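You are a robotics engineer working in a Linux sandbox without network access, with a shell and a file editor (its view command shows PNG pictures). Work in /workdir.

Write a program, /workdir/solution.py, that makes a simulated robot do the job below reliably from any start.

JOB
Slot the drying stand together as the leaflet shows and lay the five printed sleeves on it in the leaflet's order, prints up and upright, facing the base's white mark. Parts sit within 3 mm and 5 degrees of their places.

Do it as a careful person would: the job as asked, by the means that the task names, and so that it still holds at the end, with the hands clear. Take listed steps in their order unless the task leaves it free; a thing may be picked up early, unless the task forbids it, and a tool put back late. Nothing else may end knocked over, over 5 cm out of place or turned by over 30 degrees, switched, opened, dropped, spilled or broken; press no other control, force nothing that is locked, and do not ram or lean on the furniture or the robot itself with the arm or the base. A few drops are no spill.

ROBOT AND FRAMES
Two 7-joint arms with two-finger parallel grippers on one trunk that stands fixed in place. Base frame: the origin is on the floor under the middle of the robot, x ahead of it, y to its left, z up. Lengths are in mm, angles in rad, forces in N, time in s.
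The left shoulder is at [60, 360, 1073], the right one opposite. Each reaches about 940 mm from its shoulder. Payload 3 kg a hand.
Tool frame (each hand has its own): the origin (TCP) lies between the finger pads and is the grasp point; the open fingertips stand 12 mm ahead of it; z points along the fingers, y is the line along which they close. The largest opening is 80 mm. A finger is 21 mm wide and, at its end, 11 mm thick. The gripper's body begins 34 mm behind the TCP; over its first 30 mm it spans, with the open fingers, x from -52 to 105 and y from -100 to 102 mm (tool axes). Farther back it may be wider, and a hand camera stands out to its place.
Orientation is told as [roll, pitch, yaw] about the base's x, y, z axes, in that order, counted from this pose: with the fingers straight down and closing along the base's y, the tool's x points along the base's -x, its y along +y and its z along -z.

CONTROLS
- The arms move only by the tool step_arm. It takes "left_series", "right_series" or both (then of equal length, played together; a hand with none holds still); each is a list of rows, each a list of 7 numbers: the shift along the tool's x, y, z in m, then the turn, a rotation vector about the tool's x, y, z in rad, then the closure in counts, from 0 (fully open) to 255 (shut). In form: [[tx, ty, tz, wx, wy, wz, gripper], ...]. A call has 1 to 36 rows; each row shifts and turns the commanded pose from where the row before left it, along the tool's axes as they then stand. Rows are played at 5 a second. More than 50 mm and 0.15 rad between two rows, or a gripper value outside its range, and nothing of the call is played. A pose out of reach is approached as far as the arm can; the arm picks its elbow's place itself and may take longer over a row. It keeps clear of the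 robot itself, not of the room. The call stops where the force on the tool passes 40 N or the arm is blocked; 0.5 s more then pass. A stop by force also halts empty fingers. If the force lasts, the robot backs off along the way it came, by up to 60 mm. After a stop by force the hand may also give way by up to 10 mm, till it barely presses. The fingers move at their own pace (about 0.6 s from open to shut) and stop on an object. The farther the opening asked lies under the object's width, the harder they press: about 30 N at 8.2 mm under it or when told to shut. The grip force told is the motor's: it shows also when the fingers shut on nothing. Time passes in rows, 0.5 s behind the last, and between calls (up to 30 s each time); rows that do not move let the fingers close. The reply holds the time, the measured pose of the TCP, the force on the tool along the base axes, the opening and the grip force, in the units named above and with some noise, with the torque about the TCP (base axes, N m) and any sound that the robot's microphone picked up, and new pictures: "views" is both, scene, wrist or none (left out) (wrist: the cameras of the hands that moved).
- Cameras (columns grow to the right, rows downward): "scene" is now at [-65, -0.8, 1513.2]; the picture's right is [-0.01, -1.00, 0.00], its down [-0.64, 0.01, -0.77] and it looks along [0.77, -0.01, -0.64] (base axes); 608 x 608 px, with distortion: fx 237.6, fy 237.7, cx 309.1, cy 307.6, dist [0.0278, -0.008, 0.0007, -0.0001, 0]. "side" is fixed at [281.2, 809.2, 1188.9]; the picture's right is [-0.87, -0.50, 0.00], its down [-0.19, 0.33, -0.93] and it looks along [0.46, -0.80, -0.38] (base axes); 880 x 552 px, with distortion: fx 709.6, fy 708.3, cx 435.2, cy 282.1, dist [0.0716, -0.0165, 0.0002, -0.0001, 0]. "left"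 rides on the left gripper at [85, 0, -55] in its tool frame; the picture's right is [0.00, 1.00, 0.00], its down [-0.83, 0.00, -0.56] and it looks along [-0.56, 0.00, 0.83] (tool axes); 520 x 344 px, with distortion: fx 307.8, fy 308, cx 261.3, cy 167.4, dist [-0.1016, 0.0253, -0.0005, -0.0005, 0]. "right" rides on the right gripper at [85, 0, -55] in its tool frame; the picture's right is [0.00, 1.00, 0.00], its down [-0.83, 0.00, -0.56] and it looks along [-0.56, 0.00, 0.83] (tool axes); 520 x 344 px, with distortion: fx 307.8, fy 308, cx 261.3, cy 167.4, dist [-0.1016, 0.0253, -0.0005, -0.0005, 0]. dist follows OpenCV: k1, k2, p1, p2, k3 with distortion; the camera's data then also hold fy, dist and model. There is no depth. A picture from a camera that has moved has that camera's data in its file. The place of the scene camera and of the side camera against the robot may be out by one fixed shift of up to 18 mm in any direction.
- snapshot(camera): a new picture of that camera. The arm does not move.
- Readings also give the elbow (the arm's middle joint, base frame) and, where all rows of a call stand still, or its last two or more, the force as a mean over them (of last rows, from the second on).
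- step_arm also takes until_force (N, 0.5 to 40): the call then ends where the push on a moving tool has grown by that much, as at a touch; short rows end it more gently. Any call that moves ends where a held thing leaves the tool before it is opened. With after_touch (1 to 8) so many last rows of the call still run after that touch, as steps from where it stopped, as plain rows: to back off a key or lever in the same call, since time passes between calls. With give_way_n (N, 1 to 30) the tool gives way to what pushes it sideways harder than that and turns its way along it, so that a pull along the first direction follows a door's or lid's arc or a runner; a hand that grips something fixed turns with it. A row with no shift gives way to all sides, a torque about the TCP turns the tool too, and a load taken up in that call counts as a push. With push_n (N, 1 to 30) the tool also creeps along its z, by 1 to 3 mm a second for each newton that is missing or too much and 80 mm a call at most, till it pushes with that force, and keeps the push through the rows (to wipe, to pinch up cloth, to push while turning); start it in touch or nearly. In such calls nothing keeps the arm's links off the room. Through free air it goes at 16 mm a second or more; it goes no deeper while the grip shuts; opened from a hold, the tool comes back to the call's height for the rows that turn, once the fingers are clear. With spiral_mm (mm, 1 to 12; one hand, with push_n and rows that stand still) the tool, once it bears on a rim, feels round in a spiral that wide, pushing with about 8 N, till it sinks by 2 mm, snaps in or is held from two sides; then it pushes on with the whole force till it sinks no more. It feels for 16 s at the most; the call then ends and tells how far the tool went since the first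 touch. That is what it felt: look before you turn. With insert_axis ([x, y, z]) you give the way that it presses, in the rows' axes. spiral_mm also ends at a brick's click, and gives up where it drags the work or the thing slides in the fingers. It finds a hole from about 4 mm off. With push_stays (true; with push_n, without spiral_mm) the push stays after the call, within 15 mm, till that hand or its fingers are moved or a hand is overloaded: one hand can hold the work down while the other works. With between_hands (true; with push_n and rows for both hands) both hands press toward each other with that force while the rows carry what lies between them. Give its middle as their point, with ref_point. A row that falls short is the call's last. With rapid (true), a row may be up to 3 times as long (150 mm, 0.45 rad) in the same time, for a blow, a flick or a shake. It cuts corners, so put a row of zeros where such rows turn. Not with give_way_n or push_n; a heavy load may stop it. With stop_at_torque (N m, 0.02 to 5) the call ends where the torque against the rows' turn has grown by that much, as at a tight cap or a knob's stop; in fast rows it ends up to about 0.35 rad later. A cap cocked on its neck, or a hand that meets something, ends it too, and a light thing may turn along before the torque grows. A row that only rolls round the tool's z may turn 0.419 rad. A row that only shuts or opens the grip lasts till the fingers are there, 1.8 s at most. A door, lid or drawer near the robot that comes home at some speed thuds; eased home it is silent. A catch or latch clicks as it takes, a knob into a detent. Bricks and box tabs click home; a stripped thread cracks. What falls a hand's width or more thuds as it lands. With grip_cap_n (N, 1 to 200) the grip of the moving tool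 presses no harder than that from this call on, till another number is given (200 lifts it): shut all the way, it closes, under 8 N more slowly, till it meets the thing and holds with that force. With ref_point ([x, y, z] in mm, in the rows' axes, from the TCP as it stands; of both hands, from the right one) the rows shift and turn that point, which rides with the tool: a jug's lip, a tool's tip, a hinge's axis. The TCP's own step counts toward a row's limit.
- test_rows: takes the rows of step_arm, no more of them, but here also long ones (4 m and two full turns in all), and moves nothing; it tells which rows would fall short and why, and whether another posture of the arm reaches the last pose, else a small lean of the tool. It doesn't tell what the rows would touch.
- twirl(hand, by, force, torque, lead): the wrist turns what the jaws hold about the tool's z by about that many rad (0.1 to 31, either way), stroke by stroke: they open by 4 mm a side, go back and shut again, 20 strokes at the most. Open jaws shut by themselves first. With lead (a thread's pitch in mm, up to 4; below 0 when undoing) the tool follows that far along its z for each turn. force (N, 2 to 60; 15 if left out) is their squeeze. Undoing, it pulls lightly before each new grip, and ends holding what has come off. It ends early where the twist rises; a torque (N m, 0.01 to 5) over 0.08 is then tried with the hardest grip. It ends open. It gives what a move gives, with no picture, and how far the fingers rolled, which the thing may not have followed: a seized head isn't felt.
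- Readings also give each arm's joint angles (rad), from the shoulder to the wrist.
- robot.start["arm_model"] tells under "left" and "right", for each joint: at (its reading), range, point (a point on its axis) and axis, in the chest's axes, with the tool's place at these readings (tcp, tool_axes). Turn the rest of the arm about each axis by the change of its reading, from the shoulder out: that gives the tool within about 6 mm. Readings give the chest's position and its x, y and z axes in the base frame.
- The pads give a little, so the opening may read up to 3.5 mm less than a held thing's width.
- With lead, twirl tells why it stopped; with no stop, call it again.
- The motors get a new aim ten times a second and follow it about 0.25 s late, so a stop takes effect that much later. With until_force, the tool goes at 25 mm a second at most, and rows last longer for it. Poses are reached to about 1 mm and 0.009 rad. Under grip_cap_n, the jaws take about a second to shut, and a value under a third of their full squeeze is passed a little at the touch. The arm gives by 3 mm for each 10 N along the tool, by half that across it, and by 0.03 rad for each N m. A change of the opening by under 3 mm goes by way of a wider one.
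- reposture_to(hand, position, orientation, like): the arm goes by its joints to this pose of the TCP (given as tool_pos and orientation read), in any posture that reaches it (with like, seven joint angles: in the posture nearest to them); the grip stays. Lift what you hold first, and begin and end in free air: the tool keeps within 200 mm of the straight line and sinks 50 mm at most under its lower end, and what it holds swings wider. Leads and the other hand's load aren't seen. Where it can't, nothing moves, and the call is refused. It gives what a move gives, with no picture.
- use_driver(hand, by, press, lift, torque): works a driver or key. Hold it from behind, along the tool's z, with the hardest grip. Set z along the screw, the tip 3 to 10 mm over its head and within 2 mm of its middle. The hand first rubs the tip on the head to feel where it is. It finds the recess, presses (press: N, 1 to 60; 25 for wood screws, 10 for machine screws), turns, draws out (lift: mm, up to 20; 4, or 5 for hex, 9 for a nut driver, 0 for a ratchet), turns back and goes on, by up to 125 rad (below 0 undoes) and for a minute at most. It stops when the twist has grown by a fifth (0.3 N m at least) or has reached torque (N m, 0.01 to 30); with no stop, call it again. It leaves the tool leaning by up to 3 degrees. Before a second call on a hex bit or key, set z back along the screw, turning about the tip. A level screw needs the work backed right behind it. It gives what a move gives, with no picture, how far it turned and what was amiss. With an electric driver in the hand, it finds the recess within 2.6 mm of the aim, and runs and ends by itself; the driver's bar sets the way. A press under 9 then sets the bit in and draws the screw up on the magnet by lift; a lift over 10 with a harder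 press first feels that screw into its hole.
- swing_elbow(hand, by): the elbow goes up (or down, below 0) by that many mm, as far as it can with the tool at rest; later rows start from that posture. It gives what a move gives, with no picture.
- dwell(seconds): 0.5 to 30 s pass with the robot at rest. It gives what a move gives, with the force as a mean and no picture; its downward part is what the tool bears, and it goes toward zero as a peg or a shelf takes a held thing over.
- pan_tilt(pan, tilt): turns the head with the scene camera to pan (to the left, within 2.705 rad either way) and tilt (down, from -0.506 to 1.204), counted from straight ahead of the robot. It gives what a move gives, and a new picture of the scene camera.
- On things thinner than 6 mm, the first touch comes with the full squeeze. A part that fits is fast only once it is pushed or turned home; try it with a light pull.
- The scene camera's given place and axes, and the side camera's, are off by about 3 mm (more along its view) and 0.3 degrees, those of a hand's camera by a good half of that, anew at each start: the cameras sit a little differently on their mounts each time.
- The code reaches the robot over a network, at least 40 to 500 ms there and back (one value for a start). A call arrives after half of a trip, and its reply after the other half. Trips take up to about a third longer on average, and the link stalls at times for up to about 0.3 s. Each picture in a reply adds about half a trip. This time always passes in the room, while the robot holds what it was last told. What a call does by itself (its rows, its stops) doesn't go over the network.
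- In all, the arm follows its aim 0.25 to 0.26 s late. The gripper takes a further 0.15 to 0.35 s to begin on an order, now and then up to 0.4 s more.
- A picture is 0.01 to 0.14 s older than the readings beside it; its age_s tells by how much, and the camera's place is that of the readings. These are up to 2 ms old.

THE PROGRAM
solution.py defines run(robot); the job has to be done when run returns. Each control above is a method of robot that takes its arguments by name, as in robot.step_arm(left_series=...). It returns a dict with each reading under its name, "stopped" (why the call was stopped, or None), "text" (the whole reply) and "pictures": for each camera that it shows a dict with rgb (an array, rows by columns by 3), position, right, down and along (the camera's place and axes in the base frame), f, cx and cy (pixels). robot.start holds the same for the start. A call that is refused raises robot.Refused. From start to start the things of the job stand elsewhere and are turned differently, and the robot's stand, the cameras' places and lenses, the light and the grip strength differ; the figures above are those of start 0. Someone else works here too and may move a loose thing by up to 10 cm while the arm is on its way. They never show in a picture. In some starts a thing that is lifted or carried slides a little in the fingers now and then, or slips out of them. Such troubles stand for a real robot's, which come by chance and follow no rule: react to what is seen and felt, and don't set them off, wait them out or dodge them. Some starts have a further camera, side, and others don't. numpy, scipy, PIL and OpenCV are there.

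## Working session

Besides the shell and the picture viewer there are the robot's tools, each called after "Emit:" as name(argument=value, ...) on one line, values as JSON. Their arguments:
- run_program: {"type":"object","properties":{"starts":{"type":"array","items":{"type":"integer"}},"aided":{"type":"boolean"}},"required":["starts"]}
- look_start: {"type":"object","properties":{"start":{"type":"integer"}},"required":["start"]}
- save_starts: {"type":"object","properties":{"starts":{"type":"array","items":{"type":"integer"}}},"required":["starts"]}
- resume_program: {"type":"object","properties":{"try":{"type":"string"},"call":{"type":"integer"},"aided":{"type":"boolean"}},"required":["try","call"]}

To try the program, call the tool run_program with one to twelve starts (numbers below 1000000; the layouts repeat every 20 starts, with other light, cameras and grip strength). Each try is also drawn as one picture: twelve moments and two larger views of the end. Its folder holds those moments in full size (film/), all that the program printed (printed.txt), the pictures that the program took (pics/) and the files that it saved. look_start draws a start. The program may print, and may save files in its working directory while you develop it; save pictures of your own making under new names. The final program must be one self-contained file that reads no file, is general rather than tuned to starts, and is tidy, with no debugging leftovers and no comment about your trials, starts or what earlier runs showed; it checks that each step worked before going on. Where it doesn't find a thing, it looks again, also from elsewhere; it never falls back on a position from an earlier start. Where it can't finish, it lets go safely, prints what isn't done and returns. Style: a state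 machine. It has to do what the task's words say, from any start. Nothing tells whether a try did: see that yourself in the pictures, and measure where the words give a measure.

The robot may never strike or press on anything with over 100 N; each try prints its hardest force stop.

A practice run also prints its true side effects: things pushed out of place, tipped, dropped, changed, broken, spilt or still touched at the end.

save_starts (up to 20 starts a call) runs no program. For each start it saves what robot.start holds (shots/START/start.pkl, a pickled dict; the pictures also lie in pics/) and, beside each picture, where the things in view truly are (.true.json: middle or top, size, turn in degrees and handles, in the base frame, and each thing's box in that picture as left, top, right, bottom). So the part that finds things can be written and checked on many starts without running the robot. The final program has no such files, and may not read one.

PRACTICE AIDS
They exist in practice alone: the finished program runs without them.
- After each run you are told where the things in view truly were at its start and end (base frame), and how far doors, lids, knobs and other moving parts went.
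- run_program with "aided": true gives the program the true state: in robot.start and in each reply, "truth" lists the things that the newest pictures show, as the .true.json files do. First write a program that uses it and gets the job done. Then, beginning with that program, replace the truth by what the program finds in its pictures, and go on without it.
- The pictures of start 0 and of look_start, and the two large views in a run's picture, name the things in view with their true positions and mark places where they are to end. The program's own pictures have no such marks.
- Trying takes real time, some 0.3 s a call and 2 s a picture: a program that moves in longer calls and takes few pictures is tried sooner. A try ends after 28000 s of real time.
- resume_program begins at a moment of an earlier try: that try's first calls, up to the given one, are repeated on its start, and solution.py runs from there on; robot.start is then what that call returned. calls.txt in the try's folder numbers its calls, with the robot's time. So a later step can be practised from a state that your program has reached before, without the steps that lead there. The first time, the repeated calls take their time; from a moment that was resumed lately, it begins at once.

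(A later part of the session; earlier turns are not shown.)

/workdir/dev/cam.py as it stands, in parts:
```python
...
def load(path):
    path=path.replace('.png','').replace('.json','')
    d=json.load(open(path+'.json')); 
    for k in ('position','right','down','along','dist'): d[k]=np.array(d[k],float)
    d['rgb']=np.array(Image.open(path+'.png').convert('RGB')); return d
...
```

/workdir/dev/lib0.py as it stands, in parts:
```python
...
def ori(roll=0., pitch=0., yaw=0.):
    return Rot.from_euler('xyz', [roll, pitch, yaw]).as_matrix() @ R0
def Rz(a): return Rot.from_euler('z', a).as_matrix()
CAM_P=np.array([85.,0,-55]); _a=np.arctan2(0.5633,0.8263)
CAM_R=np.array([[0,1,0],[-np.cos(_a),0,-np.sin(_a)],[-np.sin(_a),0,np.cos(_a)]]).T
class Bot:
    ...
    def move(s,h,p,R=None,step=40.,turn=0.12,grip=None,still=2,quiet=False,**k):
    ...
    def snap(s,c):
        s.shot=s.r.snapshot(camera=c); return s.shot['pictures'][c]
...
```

View /workdir/dev/m.png

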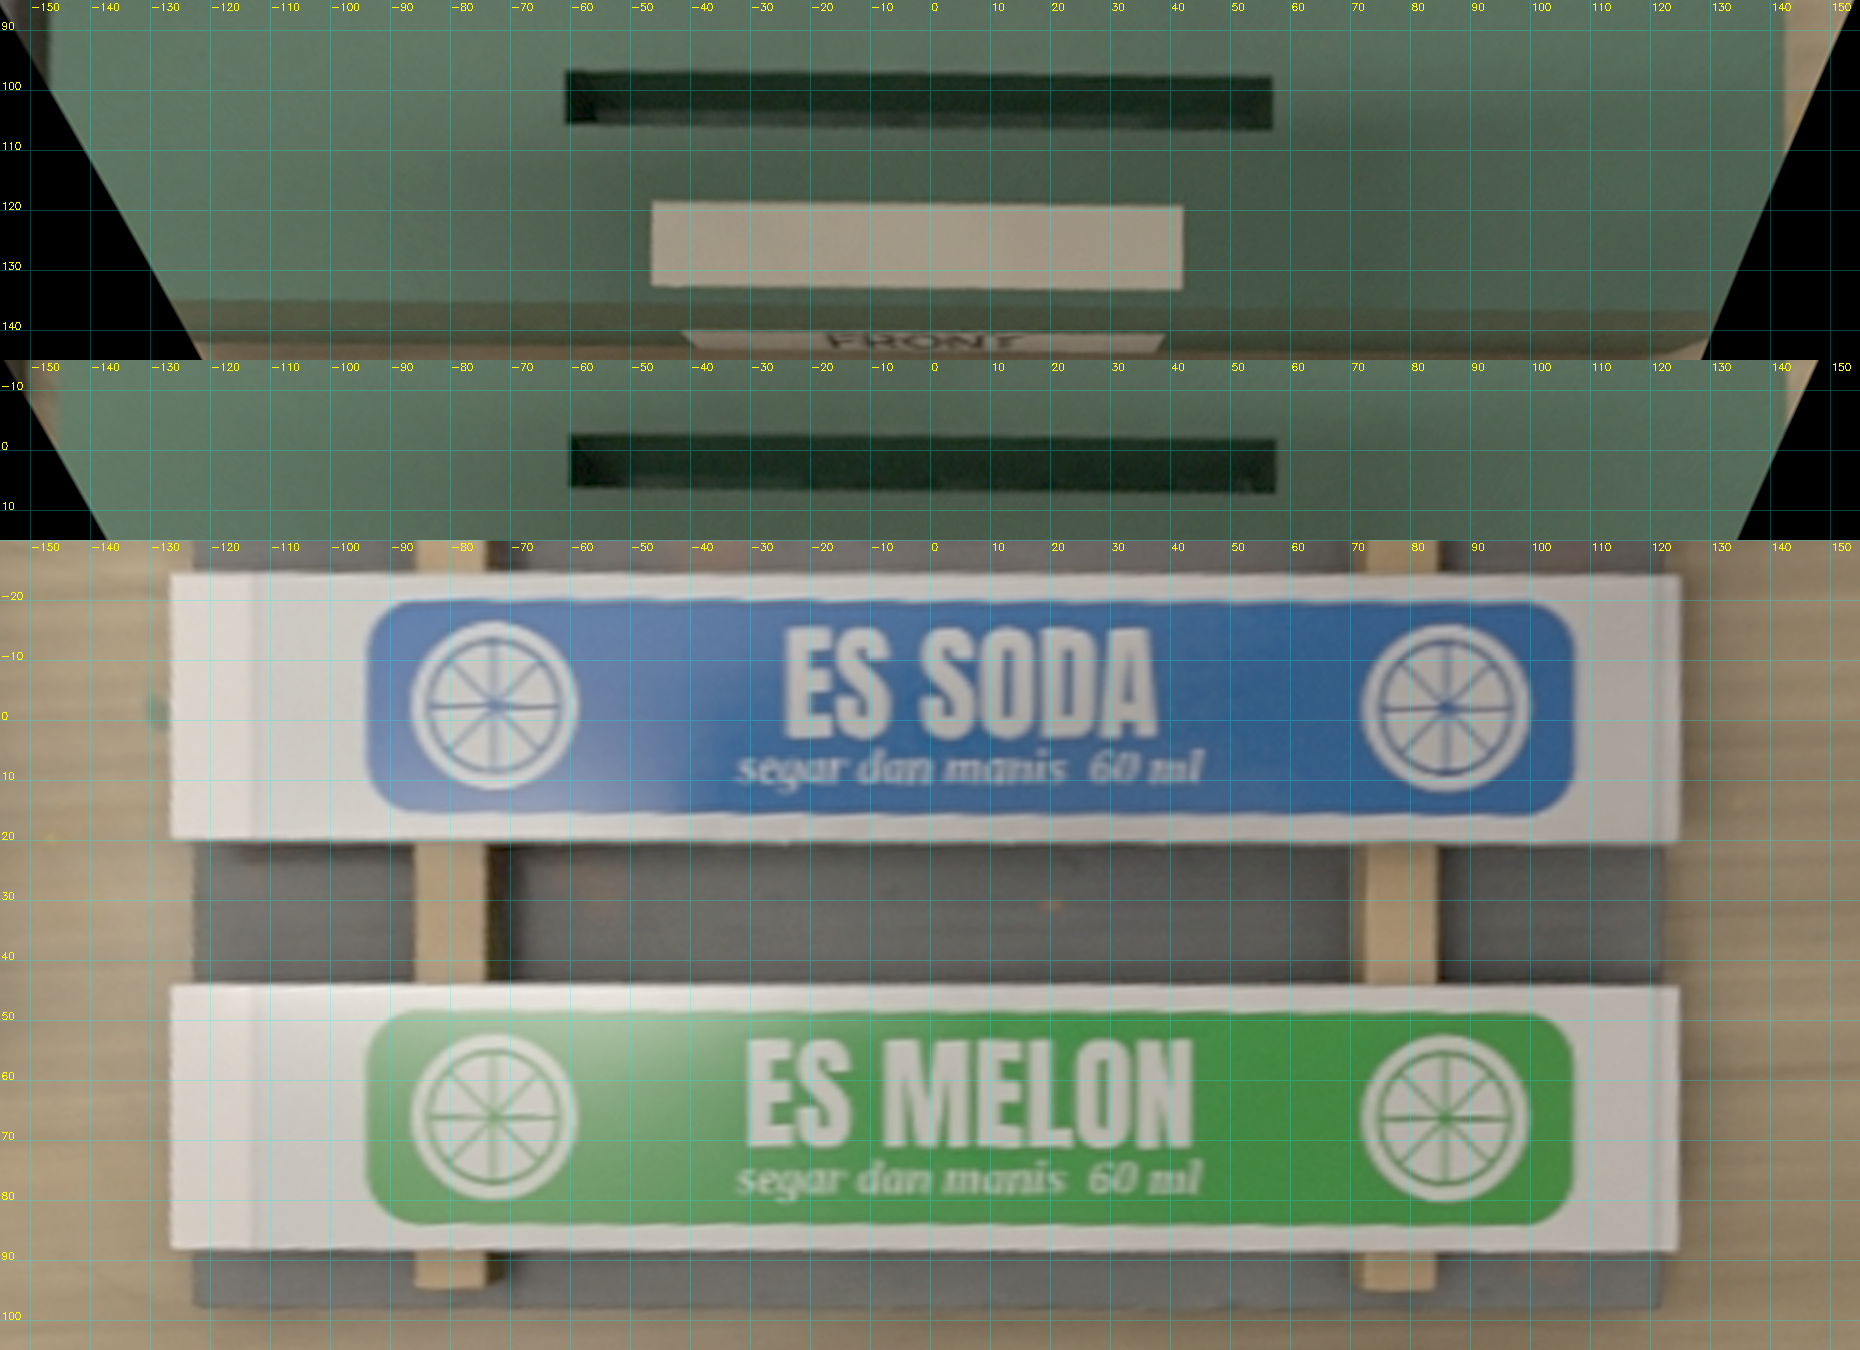

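```bash
cd /workdir; mkdir -p src; cat > src/a_head.py <<'E'
"""Builds the drying stand and lays the printed sleeves on it.

Every part has a small solid model.  Its pose comes from fitting the model's edges to the
pictures of the two hand cameras, which are first calibrated on the stand's base.  A state
machine picks, carries, seats and checks one part after the other, in the leaflet's order.
Lengths are in mm, angles in rad, poses are 4 x 4 matrices in the robot's base frame.
"""
import itertools
from collections import namedtuple

import cv2
import numpy as np
from scipy.spatial.transform import Rotation

E
cat > src/b_geometry.py <<'E'
# ---------------------------------------------------------------------------- poses

UP = np.array([0.0, 0.0, 1.0])


def pose(rotation=np.eye(3), position=(0, 0, 0)):
    matrix = np.eye(4)
    matrix[:3, :3] = rotation
    matrix[:3, 3] = position
    return matrix


def shift(x=0.0, y=0.0, z=0.0):
    return pose(position=(x, y, z))


def turn(axis, angle):
    return pose(Rotation.from_euler(axis, angle).as_matrix())


def inverse(matrix):
    return pose(matrix[:3, :3].T, -matrix[:3, :3].T @ matrix[:3, 3])


def apply(matrix, points):
    return np.asarray(points, float) @ matrix[:3, :3].T + matrix[:3, 3]


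def from_twist(twist):
    return pose(Rotation.from_rotvec(twist[3:]).as_matrix(), twist[:3])


def to_twist(matrix):
    return np.r_[matrix[:3, 3], Rotation.from_matrix(matrix[:3, :3]).as_rotvec()]


def apart(first, second):
    """Distance and angle between two poses."""
    twist = to_twist(inverse(first) @ second)
    return np.linalg.norm(twist[:3]), np.linalg.norm(twist[3:])


def heading(matrix):
    return np.arctan2(matrix[1, 0], matrix[0, 0])


def unit(vectors):
    return vectors / np.maximum(np.linalg.norm(vectors, axis=-1, keepdims=True), 1e-9)


def wrap(angle):
    return (angle + np.pi) % (2 * np.pi) - np.pi


E
cat > src/c_shapes.py <<'E'
# ---------------------------------------------------------------------------- solid models

class Shape:
    """A counter-clockwise outline in the x-z plane, drawn out along y, with lines printed on top."""

    CELL, BORDER = 0.5, 40.0

    def __init__(self, outline, width, prints=(), spacing=3.0):
        outline = np.array(outline, float)
        self.low = np.array([outline[:, 0].min(), -width / 2, outline[:, 1].min()])
        self.high = np.array([outline[:, 0].max(), width / 2, outline[:, 1].max()])
        self.middle = (self.low + self.high) / 2
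        self._sample_edges(outline, width, prints, spacing)
        self._map_distances(outline)

    def _sample_edges(self, outline, width, prints, spacing):
        """Points on all edges, each with its two faces' normals and the spans of those faces."""
        corners = np.insert(outline, 1, 0.0, axis=1)
        runs = np.roll(corners, -1, axis=0) - corners
        normals = unit(np.cross(runs, [0.0, 1.0, 0.0])) * -1
        across = np.array([0.0, 1.0, 0.0])
        depth = min(20.0, self.high[2] - self.low[2])
        edges = []
        for i, (corner, run, normal) in enumerate(zip(corners, runs, normals)):
            for side in (-across, across):
                edges.append((corner + side * width / 2, run, normal, side, -side * width, -normal * depth))
            edges.append((corner - across * width / 2, across * width, normal, normals[i - 1], run, -runs[i - 1]))
        self.solid_edges = len(edges)
        for line in prints:
            line = np.insert(np.array(line, float), 2, self.high[2], axis=1)
            for start, run in zip(line[:-1], np.diff(line, axis=0)):
                span = 20 * unit(np.cross(run, UP))
                edges.append((start, run, UP, UP, span, -span))
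        rows = []
        for index, (start, run, *faces) in enumerate(edges):
            count = int(np.linalg.norm(run) / spacing + 0.3)
            rows += [np.r_[index, start + run * (k + 0.5) / count, unit(run), np.ravel(faces)] for k in range(count)]
        rows = np.array(rows)
        self.edge = rows[:, 0].astype(int)
        self.points, self.tangents = rows[:, 1:4], rows[:, 4:7]
        self.normals, self.spans = rows[:, 7:13].reshape(-1, 2, 3), rows[:, 13:19].reshape(-1, 2, 3)

    def _map_distances(self, outline):
        self.origin = self.low[::2] - self.BORDER
        size = ((self.high[::2] + self.BORDER - self.origin) / self.CELL).astype(int) + 1
        inside = np.zeros(size[::-1], np.uint8)
        cv2.fillPoly(inside, [np.round((outline - self.origin) / self.CELL).astype(np.int32)], 1)
        outer, inner = (cv2.distanceTransform(mask, cv2.DIST_L2, 5) for mask in (1 - inside, inside))
        self.distances = (outer - np.maximum(inner - 1, 0)) * self.CELL

    def distance(self, points):
        """Signed distance of points in the shape's frame from its surface."""
        cell = np.round((points[..., ::2] - self.origin) / self.CELL).astype(int)
        rows, columns = self.distances.shape
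        flat = self.distances[np.clip(cell[..., 1], 0, rows - 1), np.clip(cell[..., 0], 0, columns - 1)]
        side = np.abs(points[..., 1]) - self.high[1]
        return np.where((flat > 0) & (side > 0), np.hypot(flat, side), np.maximum(flat, side))

    def hides(self, eye, points, margin):
        """Which lines of sight from the eye to the points pass the shape nearer than the margin."""
        runs = eye - points
        runs = np.where(np.abs(runs) < 1e-6, 1e-6, runs)
        first, second = (self.low - margin - points) / runs, (self.high + margin - points) / runs
        enter = np.maximum(np.minimum(first, second).max(axis=1), 0.0)
        leave = np.minimum(np.maximum(first, second).min(axis=1), 1.0)
        hidden = enter < leave
        if hidden.any():
            along = enter[hidden, None] + (leave - enter)[hidden, None] * np.linspace(0.02, 0.98, 20)
            probes = points[hidden, None] + along[..., None] * runs[hidden, None]
            hidden[hidden] = self.distance(probes).min(axis=1) < margin
        return hidden


def box(length, width, bottom, top, **options):
    half = length / 2
    return Shape([(-half, bottom), (half, bottom), (half, top), (-half, top)], width, **options)


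def rectangle(x, y, length, width):
    corners = ((-1, -1), (1, -1), (1, 1), (-1, 1), (-1, -1))
    return [(x + i * length / 2, y + j * width / 2) for i, j in corners]


def circle(x, y, radius):
    return [(x + radius * np.cos(a), y + radius * np.sin(a)) for a in np.linspace(0, 2 * np.pi, 25)]


def notches(places, level, depth):
    """Outline points of chamfered notches, cut upward (depth > 0) or downward from an edge."""
    way = np.sign(depth)
    profile = ((-7.1, 0), (-5.1, 2 * way), (-5.1, depth), (5.1, depth), (5.1, 2 * way), (7.1, 0))
    return [(x + way * along, level + up) for x in places for along, up in profile]


SLAT_THICKNESS = 9.0
SLOTS = (100.0, 0.0, -100.0)
TAB_DEPTH = 11.5
VALLEYS = 84.7 - 50.0 * np.arange(5)
VALLEY_HEIGHT = 33.5
SLOPE = np.radians(30)
BASE_HEIGHT = 26.0
MARK = (0.0, -125.0, 90.0, 14.0)

BASE = box(296, 270, -BASE_HEIGHT, 0, prints=[rectangle(0, y, 121.2, 10.2) for y in SLOTS] + [rectangle(*MARK)])
BEARER = Shape([(-148, TAB_DEPTH), (-60, TAB_DEPTH), (-60, 1.5), (-58.5, 0), (58.5, 0), (60, 1.5), (60, TAB_DEPTH),
                (148, TAB_DEPTH), (148, 47.5), *notches((133, 70, -70, -133), 47.5, -16), (-148, 47.5)], SLAT_THICKNESS)
RAIL = Shape([(-135, 0), *notches(SLOTS[::-1], 0, 12), (135, 0), (135, 55.5), (122.8, 55.5),
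              *[point for x in VALLEYS[:-1] for point in ((x, VALLEY_HEIGHT), (x - 12.5, VALLEY_HEIGHT + 21.65))],
              (VALLEYS[-1], VALLEY_HEIGHT), (-121.8, 44.7), (-135, 44.7)], SLAT_THICKNESS)
GUARD = Shape([(-135, 0), *notches(SLOTS[::-1], 0, 12), (135, 0), (135, 48), (127, 56), (-127, 56), (-135, 48)],
              SLAT_THICKNESS)
SLEEVE = box(250, 44, 0, 3, prints=[[(-84, y), (100, y)] for y in (-18, 18)] + [[(x, -9), (x, 9)] for x in (-92.5, 108.5)]
             + [circle(x, 0, 14) for x in (-71, 87)])


class Body:
    """A shape at a pose."""

    def __init__(self, name, shape, place):
        self.name, self.shape, self.pose = name, shape, place

    @property
    def middle(self):
        return apply(self.pose, self.shape.middle)

    def distance(self, points):
        return self.shape.distance(apply(inverse(self.pose), points))

    def hides(self, eye, points, margin):
        back = inverse(self.pose)
        return self.shape.hides(apply(back, eye), apply(back, points), margin)


FINGER = Shape([(0, 12), (0, -36), (32, -36), (32, -32), (11, 12)], 21)
PALM = Shape([(-24, -34), (-32, -64), (-32, -104), (32, -104), (32, -64), (24, -34)], 204, spacing=8)
WRIST = box(100, 100, -290, -104, spacing=8)
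HAND_BOX = box(26, 30, -80, -34, spacing=8)
HAND_CAMERA = box(36, 30, -84, -46, spacing=8)


def gripper(tool, opening):
    """The solids of a hand at a tool pose; the hand's own camera comes last."""
    fingers = [Body("finger", FINGER, tool @ turn("z", side * np.pi / 2) @ shift(opening / 2)) for side in (-1, 1)]
    return fingers + [Body("palm", PALM, tool), Body("wrist", WRIST, tool), Body("box", HAND_BOX, tool @ shift(-40)),
                      Body("camera", HAND_CAMERA, tool @ shift(88))]


E
cat > src/d_vision.py <<'E'
# ---------------------------------------------------------------------------- pictures and model fitting

def sample(image, pixels):
    flat = pixels.reshape(-1, 2).astype(np.float32)
    padded = np.vstack([flat, np.zeros((-len(flat) % 1024, 2), np.float32)]).reshape(-1, 1024, 2)
    values = cv2.remap(image, padded, None, cv2.INTER_LINEAR, borderMode=cv2.BORDER_REPLICATE)
    return values.reshape(padded.shape[0] * 1024, -1)[:len(flat)].reshape(*pixels.shape[:-1], -1)


class View:
    """A picture with its lens, its place and the robot's solids that stand in the way."""

    def __init__(self, camera, picture, mounts, blockers=()):
        self.camera, self.mounts, self.blockers = camera, mounts, list(blockers)
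        axes = np.column_stack([picture["right"], picture["down"], picture["along"]])
        self.told = pose(Rotation.from_matrix(axes).as_matrix(), picture["position"])
        self.focal = np.array([picture["f"], picture.get("fy", picture["f"])])
        self.centre = np.array([picture["cx"], picture["cy"]])
        self.lens = np.array(picture.get("dist", np.zeros(5)), float)
        self.rgb = np.asarray(picture["rgb"], np.float32)
        self.size = np.array(self.rgb.shape[1::-1])
        smooth = cv2.GaussianBlur(self.rgb, (0, 0), 0.6)
        self.slopes = [cv2.Sobel(smooth, cv2.CV_32F, 1 - k, k, scale=1 / 8) for k in (0, 1)]
        self.faint = 0.8 + 2.0 * np.percentile(np.linalg.norm(self.slopes[0], axis=2), 30)

    @property
    def pose(self):
        return self.told @ self.mounts.get(self.camera, np.eye(4))

    def pixels(self, seen):
        """Pixels of points given in the camera's frame."""
        depth = np.maximum(seen[..., 2], 1.0)
        x, y = np.clip(seen[..., 0] / depth, -1.8, 1.8), np.clip(seen[..., 1] / depth, -1.8, 1.8)
        k1, k2, p1, p2, k3 = self.lens
        r2 = x * x + y * y
        radial = 1 + r2 * (k1 + r2 * (k2 + r2 * k3))
        bent = [x * radial + 2 * p1 * x * y + p2 * (r2 + 2 * x * x), y * radial + p1 * (r2 + 2 * y * y) + 2 * p2 * x * y]
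        return np.stack(bent, axis=-1) * self.focal + self.centre

    def project(self, points):
        return self.pixels(apply(inverse(self.pose), points))

    def shows(self, pixels, border=4):
        return np.all((pixels > border) & (pixels < self.size - 1 - border), axis=-1)

    def rays(self, pixels):
        matrix = np.array([[self.focal[0], 0, self.centre[0]], [0, self.focal[1], self.centre[1]], [0, 0, 1]])
        flat = cv2.undistortPoints(np.reshape(pixels, (-1, 1, 2)).astype(float), matrix, self.lens).reshape(-1, 2)
        return unit(np.c_[flat, np.ones(len(flat))] @ self.pose[:3, :3].T)

    def on_level(self, pixels, height):
        rays, eye = self.rays(pixels), self.pose[:3, 3]
        return eye + rays * ((height - eye[2]) / np.minimum(rays[:, 2], -1e-3))[:, None]

    def clear(self, points, others=()):
        """Which points lie in the picture with nothing known in front of them."""
        free = self.shows(self.project(points))
        for bodies, margin in ((others, 1.2), (self.blockers, 4.0)):
            for body in bodies:
                free[free] = ~body.hides(self.pose[:3, 3], points[free], margin)
        return free

    def contrast(self, pixels, normals):
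        """Strength of the picture's edges that run square to the normals."""
        along_x, along_y = (sample(slope, pixels) for slope in self.slopes)
        square = along_x * normals[..., :1] + along_y * normals[..., 1:]
        slanted = along_y * normals[..., :1] - along_x * normals[..., 1:]
        return np.maximum(np.linalg.norm(square, axis=-1) - 0.5 * np.linalg.norm(slanted, axis=-1), 0)


def visible_edges(view, body, others):
    """The indices of the body's edge points that the view shows, and how far to trust each."""
    shape = body.shape
    eye = apply(inverse(body.pose), view.pose[:3, 3])
    facing = np.einsum("nkj,nj->nk", shape.normals, eye - shape.points) > 0
    index = np.flatnonzero(facing.any(axis=1))
    index = index[view.clear(apply(body.pose, shape.points[index]), [b for b in others if b is not body])]
    index = index[~shape.hides(eye, shape.points[index] + 0.6 * shape.normals[index].sum(axis=1), 0.0)]
    pixels, normals = edge_pixels(view, body, index)
    far_sides = view.project(apply(body.pose, shape.points[index, None] + shape.spans[index]))
    breadth = np.abs(np.einsum("nkj,nj->nk", far_sides - pixels[:, None], normals))
    breadth = np.where(facing[index], breadth, 99.0).min(axis=1)
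    return index, np.clip((breadth - 1.5) / 3.0, 0.15, 1.0)


def edge_pixels(view, body, index):
    points = body.shape.points[index]
    pixels = view.project(apply(body.pose, points))
    along = unit(view.project(apply(body.pose, points + 0.2 * body.shape.tangents[index])) - pixels)
    return pixels, np.stack([-along[:, 1], along[:, 0]], axis=1)


def nearest_edges(view, pixels, normals, reach):
    """For each pixel: how far along its normal the best edge of the picture lies, and its strength."""
    steps = np.arange(-reach - 0.5, reach + 0.51, 0.5)
    line = pixels[:, None] + steps[:, None] * normals[:, None]
    along = np.stack([-normals[:, 1], normals[:, 0]], axis=1)[:, None]
    strength = np.mean([view.contrast(line + k * along, normals[:, None]) for k in (-1, 0, 1)], axis=0)
    before, here, after = strength[:, :-2], strength[:, 1:-1], strength[:, 2:]
    merit = np.sqrt(here) * ((here >= before) & (here > after)) * np.exp(-(steps[1:-1] / reach) ** 2)
    best = np.arange(len(pixels)), merit.argmax(axis=1)
    bend = np.minimum(before[best] - 2 * here[best] + after[best], -1e-6)
    offset = steps[1:-1][best[1]] + np.clip(0.25 * (before[best] - after[best]) / bend, -0.5, 0.5)
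    return offset, np.where(merit[best] > 0, here[best], 0.0)


def fit(views, freedoms, others=(), cameras=(), reaches=(4, 3, 2, 2)):
    """Moves bodies, and the mounts of the named cameras, till the models' edges meet the pictures'.

    freedoms gives, for each body, how far it may be off along and about its own axes.
    """
    bodies = list(freedoms)
    scene = bodies + [body for body in others if body not in bodies]
    mounts = views[0].mounts
    anchors = [body.pose.copy() for body in bodies] + [np.eye(4)] * len(cameras)
    spread = np.concatenate([*freedoms.values(), *[MOUNT_PLAY] * len(cameras)])
    stiffness = 1 / np.maximum(spread, 1e-5) ** 2
    for reach in reaches:
        matches = []
        for view, (slot, body) in itertools.product(views, enumerate(bodies)):
            index, trust = visible_edges(view, body, scene)
            if len(index):
                pixels, normals = edge_pixels(view, body, index)
                offset, strength = nearest_edges(view, pixels, normals, reach)
                trust = trust * np.clip((strength - view.faint) / (3 * view.faint), 0, 1)
                matches.append((view, slot, body.shape.points[index], pixels + offset[:, None] * normals, normals, trust))
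        for _ in range(3):
            places = [body.pose for body in bodies] + [mounts[camera] for camera in cameras]
            drift = np.concatenate([to_twist(inverse(a) @ b) for a, b in zip(anchors, places)])
            matrix, pull = np.diag(stiffness), -stiffness * drift
            for view, slot, points, found, normals, trust in matches:
                relative = inverse(view.pose) @ bodies[slot].pose
                seen = apply(relative, points)
                pixels = view.pixels(seen)
                miss = np.sum((found - pixels) * normals, axis=1)
                rate = np.stack([np.sum((view.pixels(seen + 0.01 * axis) - pixels) * normals, axis=1) / 0.01
                                 for axis in np.eye(3)], axis=1)
                local = rate @ relative[:3, :3]
                rows = np.zeros((len(points), len(spread)))
                rows[:, 6 * slot:6 * slot + 6] = np.c_[local, np.cross(points, local)]
                if view.camera in cameras:
                    column = 6 * (len(bodies) + cameras.index(view.camera))
                    rows[:, column:column + 6] = -np.c_[rate, np.cross(seen, rate)]
                weight = trust / (1 + (miss / (0.25 * reach)) ** 2) ** 2
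                matrix += rows.T @ (rows * weight[:, None])
                pull += rows.T @ (weight * miss)
            steps = np.linalg.solve(matrix, pull).reshape(-1, 6)
            for body, step in zip(bodies, steps):
                body.pose = body.pose @ from_twist(step)
            for camera, step in zip(cameras, steps[len(bodies):]):
                mounts[camera] = mounts[camera] @ from_twist(step)
    return np.sqrt(np.diag(np.linalg.inv(matrix))).reshape(-1, 6)


def agreement(views, body, others=()):
    """The share of the body's visible edges that the pictures bear out, and how many points that rests on."""
    met = total = 0.0
    for view in views:
        index, trust = visible_edges(view, body, others)
        if len(index):
            offset, strength = nearest_edges(view, *edge_pixels(view, body, index), 2)
            met += np.sum(trust * (np.abs(offset) < 0.9) * (strength > view.faint))
            total += trust.sum()
    return met / max(total, 1.0), total


MOUNT_PLAY = np.array([3.0, 3.0, 3.0, 0.006, 0.006, 0.006])


E
cat > dev/dv.py <<'E'
import sys, json, pickle, glob, os
from PIL import Image
src=''.join(open(f).read() for f in sorted(glob.glob('/workdir/src/[a-y]_*.py')))
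exec(compile(src,'core','exec'))
np.set_printoptions(suppress=True,linewidth=200,precision=3)
def loadpic(path):
    path=path.replace('.png','').replace('.json','')
    d=json.load(open(path+'.json')); d['rgb']=np.array(Image.open(path+'.png').convert('RGB')); return d
def overlay(view,bodies,others=(),scale=2,rot=True):
    im=cv2.resize((255*(view.rgb/255)**0.8).astype(np.uint8),None,fx=scale,fy=scale,interpolation=cv2.INTER_CUBIC)
    for b in bodies:
        idx,tr=visible_edges(view,b,list(bodies)+list(others))
        if not len(idx): continue
        px,n=edge_pixels(view,b,idx); off,st=nearest_edges(view,px,n,2)
        for p,o,s,t in zip(px,off,st,tr):
            c=(0,255,0) if abs(o)<0.9 and s>view.faint else (255,0,0) if s>view.faint else (0,80,255)
            cv2.circle(im,tuple(np.round(((p+.5)*scale-.5)*8).astype(int)),9 if t>.5 else 4,c,-1,cv2.LINE_AA,3)
    return np.ascontiguousarray(im[::-1,::-1]) if rot and view.camera in('left','right') else im
def sheet(ims,cols,out='/workdir/dev/m.png'):
    h=max(i.shape[0] for i in ims);w=max(i.shape[1] for i in ims)
    M=np.zeros((h*((len(ims)+cols-1)//cols),w*cols,3),np.uint8)
    for k,i in enumerate(ims): M[(k//cols)*h:(k//cols)*h+i.shape[0],(k%cols)*w:(k%cols)*w+i.shape[1]]=i
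    Image.fromarray(M).save(out)
E
cat dev/lib0.py > solution.py; cat >> solution.py <<'E'
def run(robot):
    b=Bot(robot); T={t['name']:t for t in robot.start['truth']}; log=[]
    def shot(h,tag,target,dist,R):
        cam=np.array(target,float)-dist*(R@CAM_R)[:,2]
        b.move(h,cam-R@CAM_P,R,quiet=True,still=3)
        p=b.snap(h); log.append(dict(tag=tag,cam=h,pic=p,read={k:v for k,v in b.last.items() if k not in('pictures',)}))
    B=np.array(T['stand base']['centre']); B[2]=766
    S=np.array(T['slat board']['centre']); S[2]=790
    V=np.array(T['sleeve board']['centre']); V[2]=760
    b.move('left',[400,480,1050],ori(),quiet=True); b.move('right',[400,-480,1050],ori(),quiet=True)
    log.append(dict(tag='scene',cam='scene',pic=b.snap('scene'),read=dict(b.last)))
    print(robot.test_rows(left_series=[[-0.3,0,0.2,0,0,0,0],[-0.3,0,0,0,0,0,0]]))
    print(robot.test_rows(left_series=[[-0.1,0,0.1,0,0,0,0]]))
    for h,s in (('left',1),('right',-1)):
        for yaw,pitch,d in ((0,0.3,330),(0,-0.25,260),(-0.8,0.0,200),(-1.57,0.45,300),(-1.57,-0.2,280),(-2.2,0.1,240),(0.7,0.3,220)):
            shot(h,'base',B,d,Rz(s*yaw)@ori(0,pitch,0))
        for yaw,pitch,d in ((0,0.4,380),(0,0.1,300),(-0.9,0.1,330),(0.9,0.1,330)):
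            shot(h,'rack' if h=='left' else 'sleeves',S if h=='left' else V,d,Rz(s*yaw)@ori(0,pitch,0))
        b.move(h,[400,s*480,1050],ori(),quiet=True)
    pickle.dump(dict(log=log,truth=robot.start['truth']),open('calib.pkl','wb'))
E
```

```text
(no output)
```

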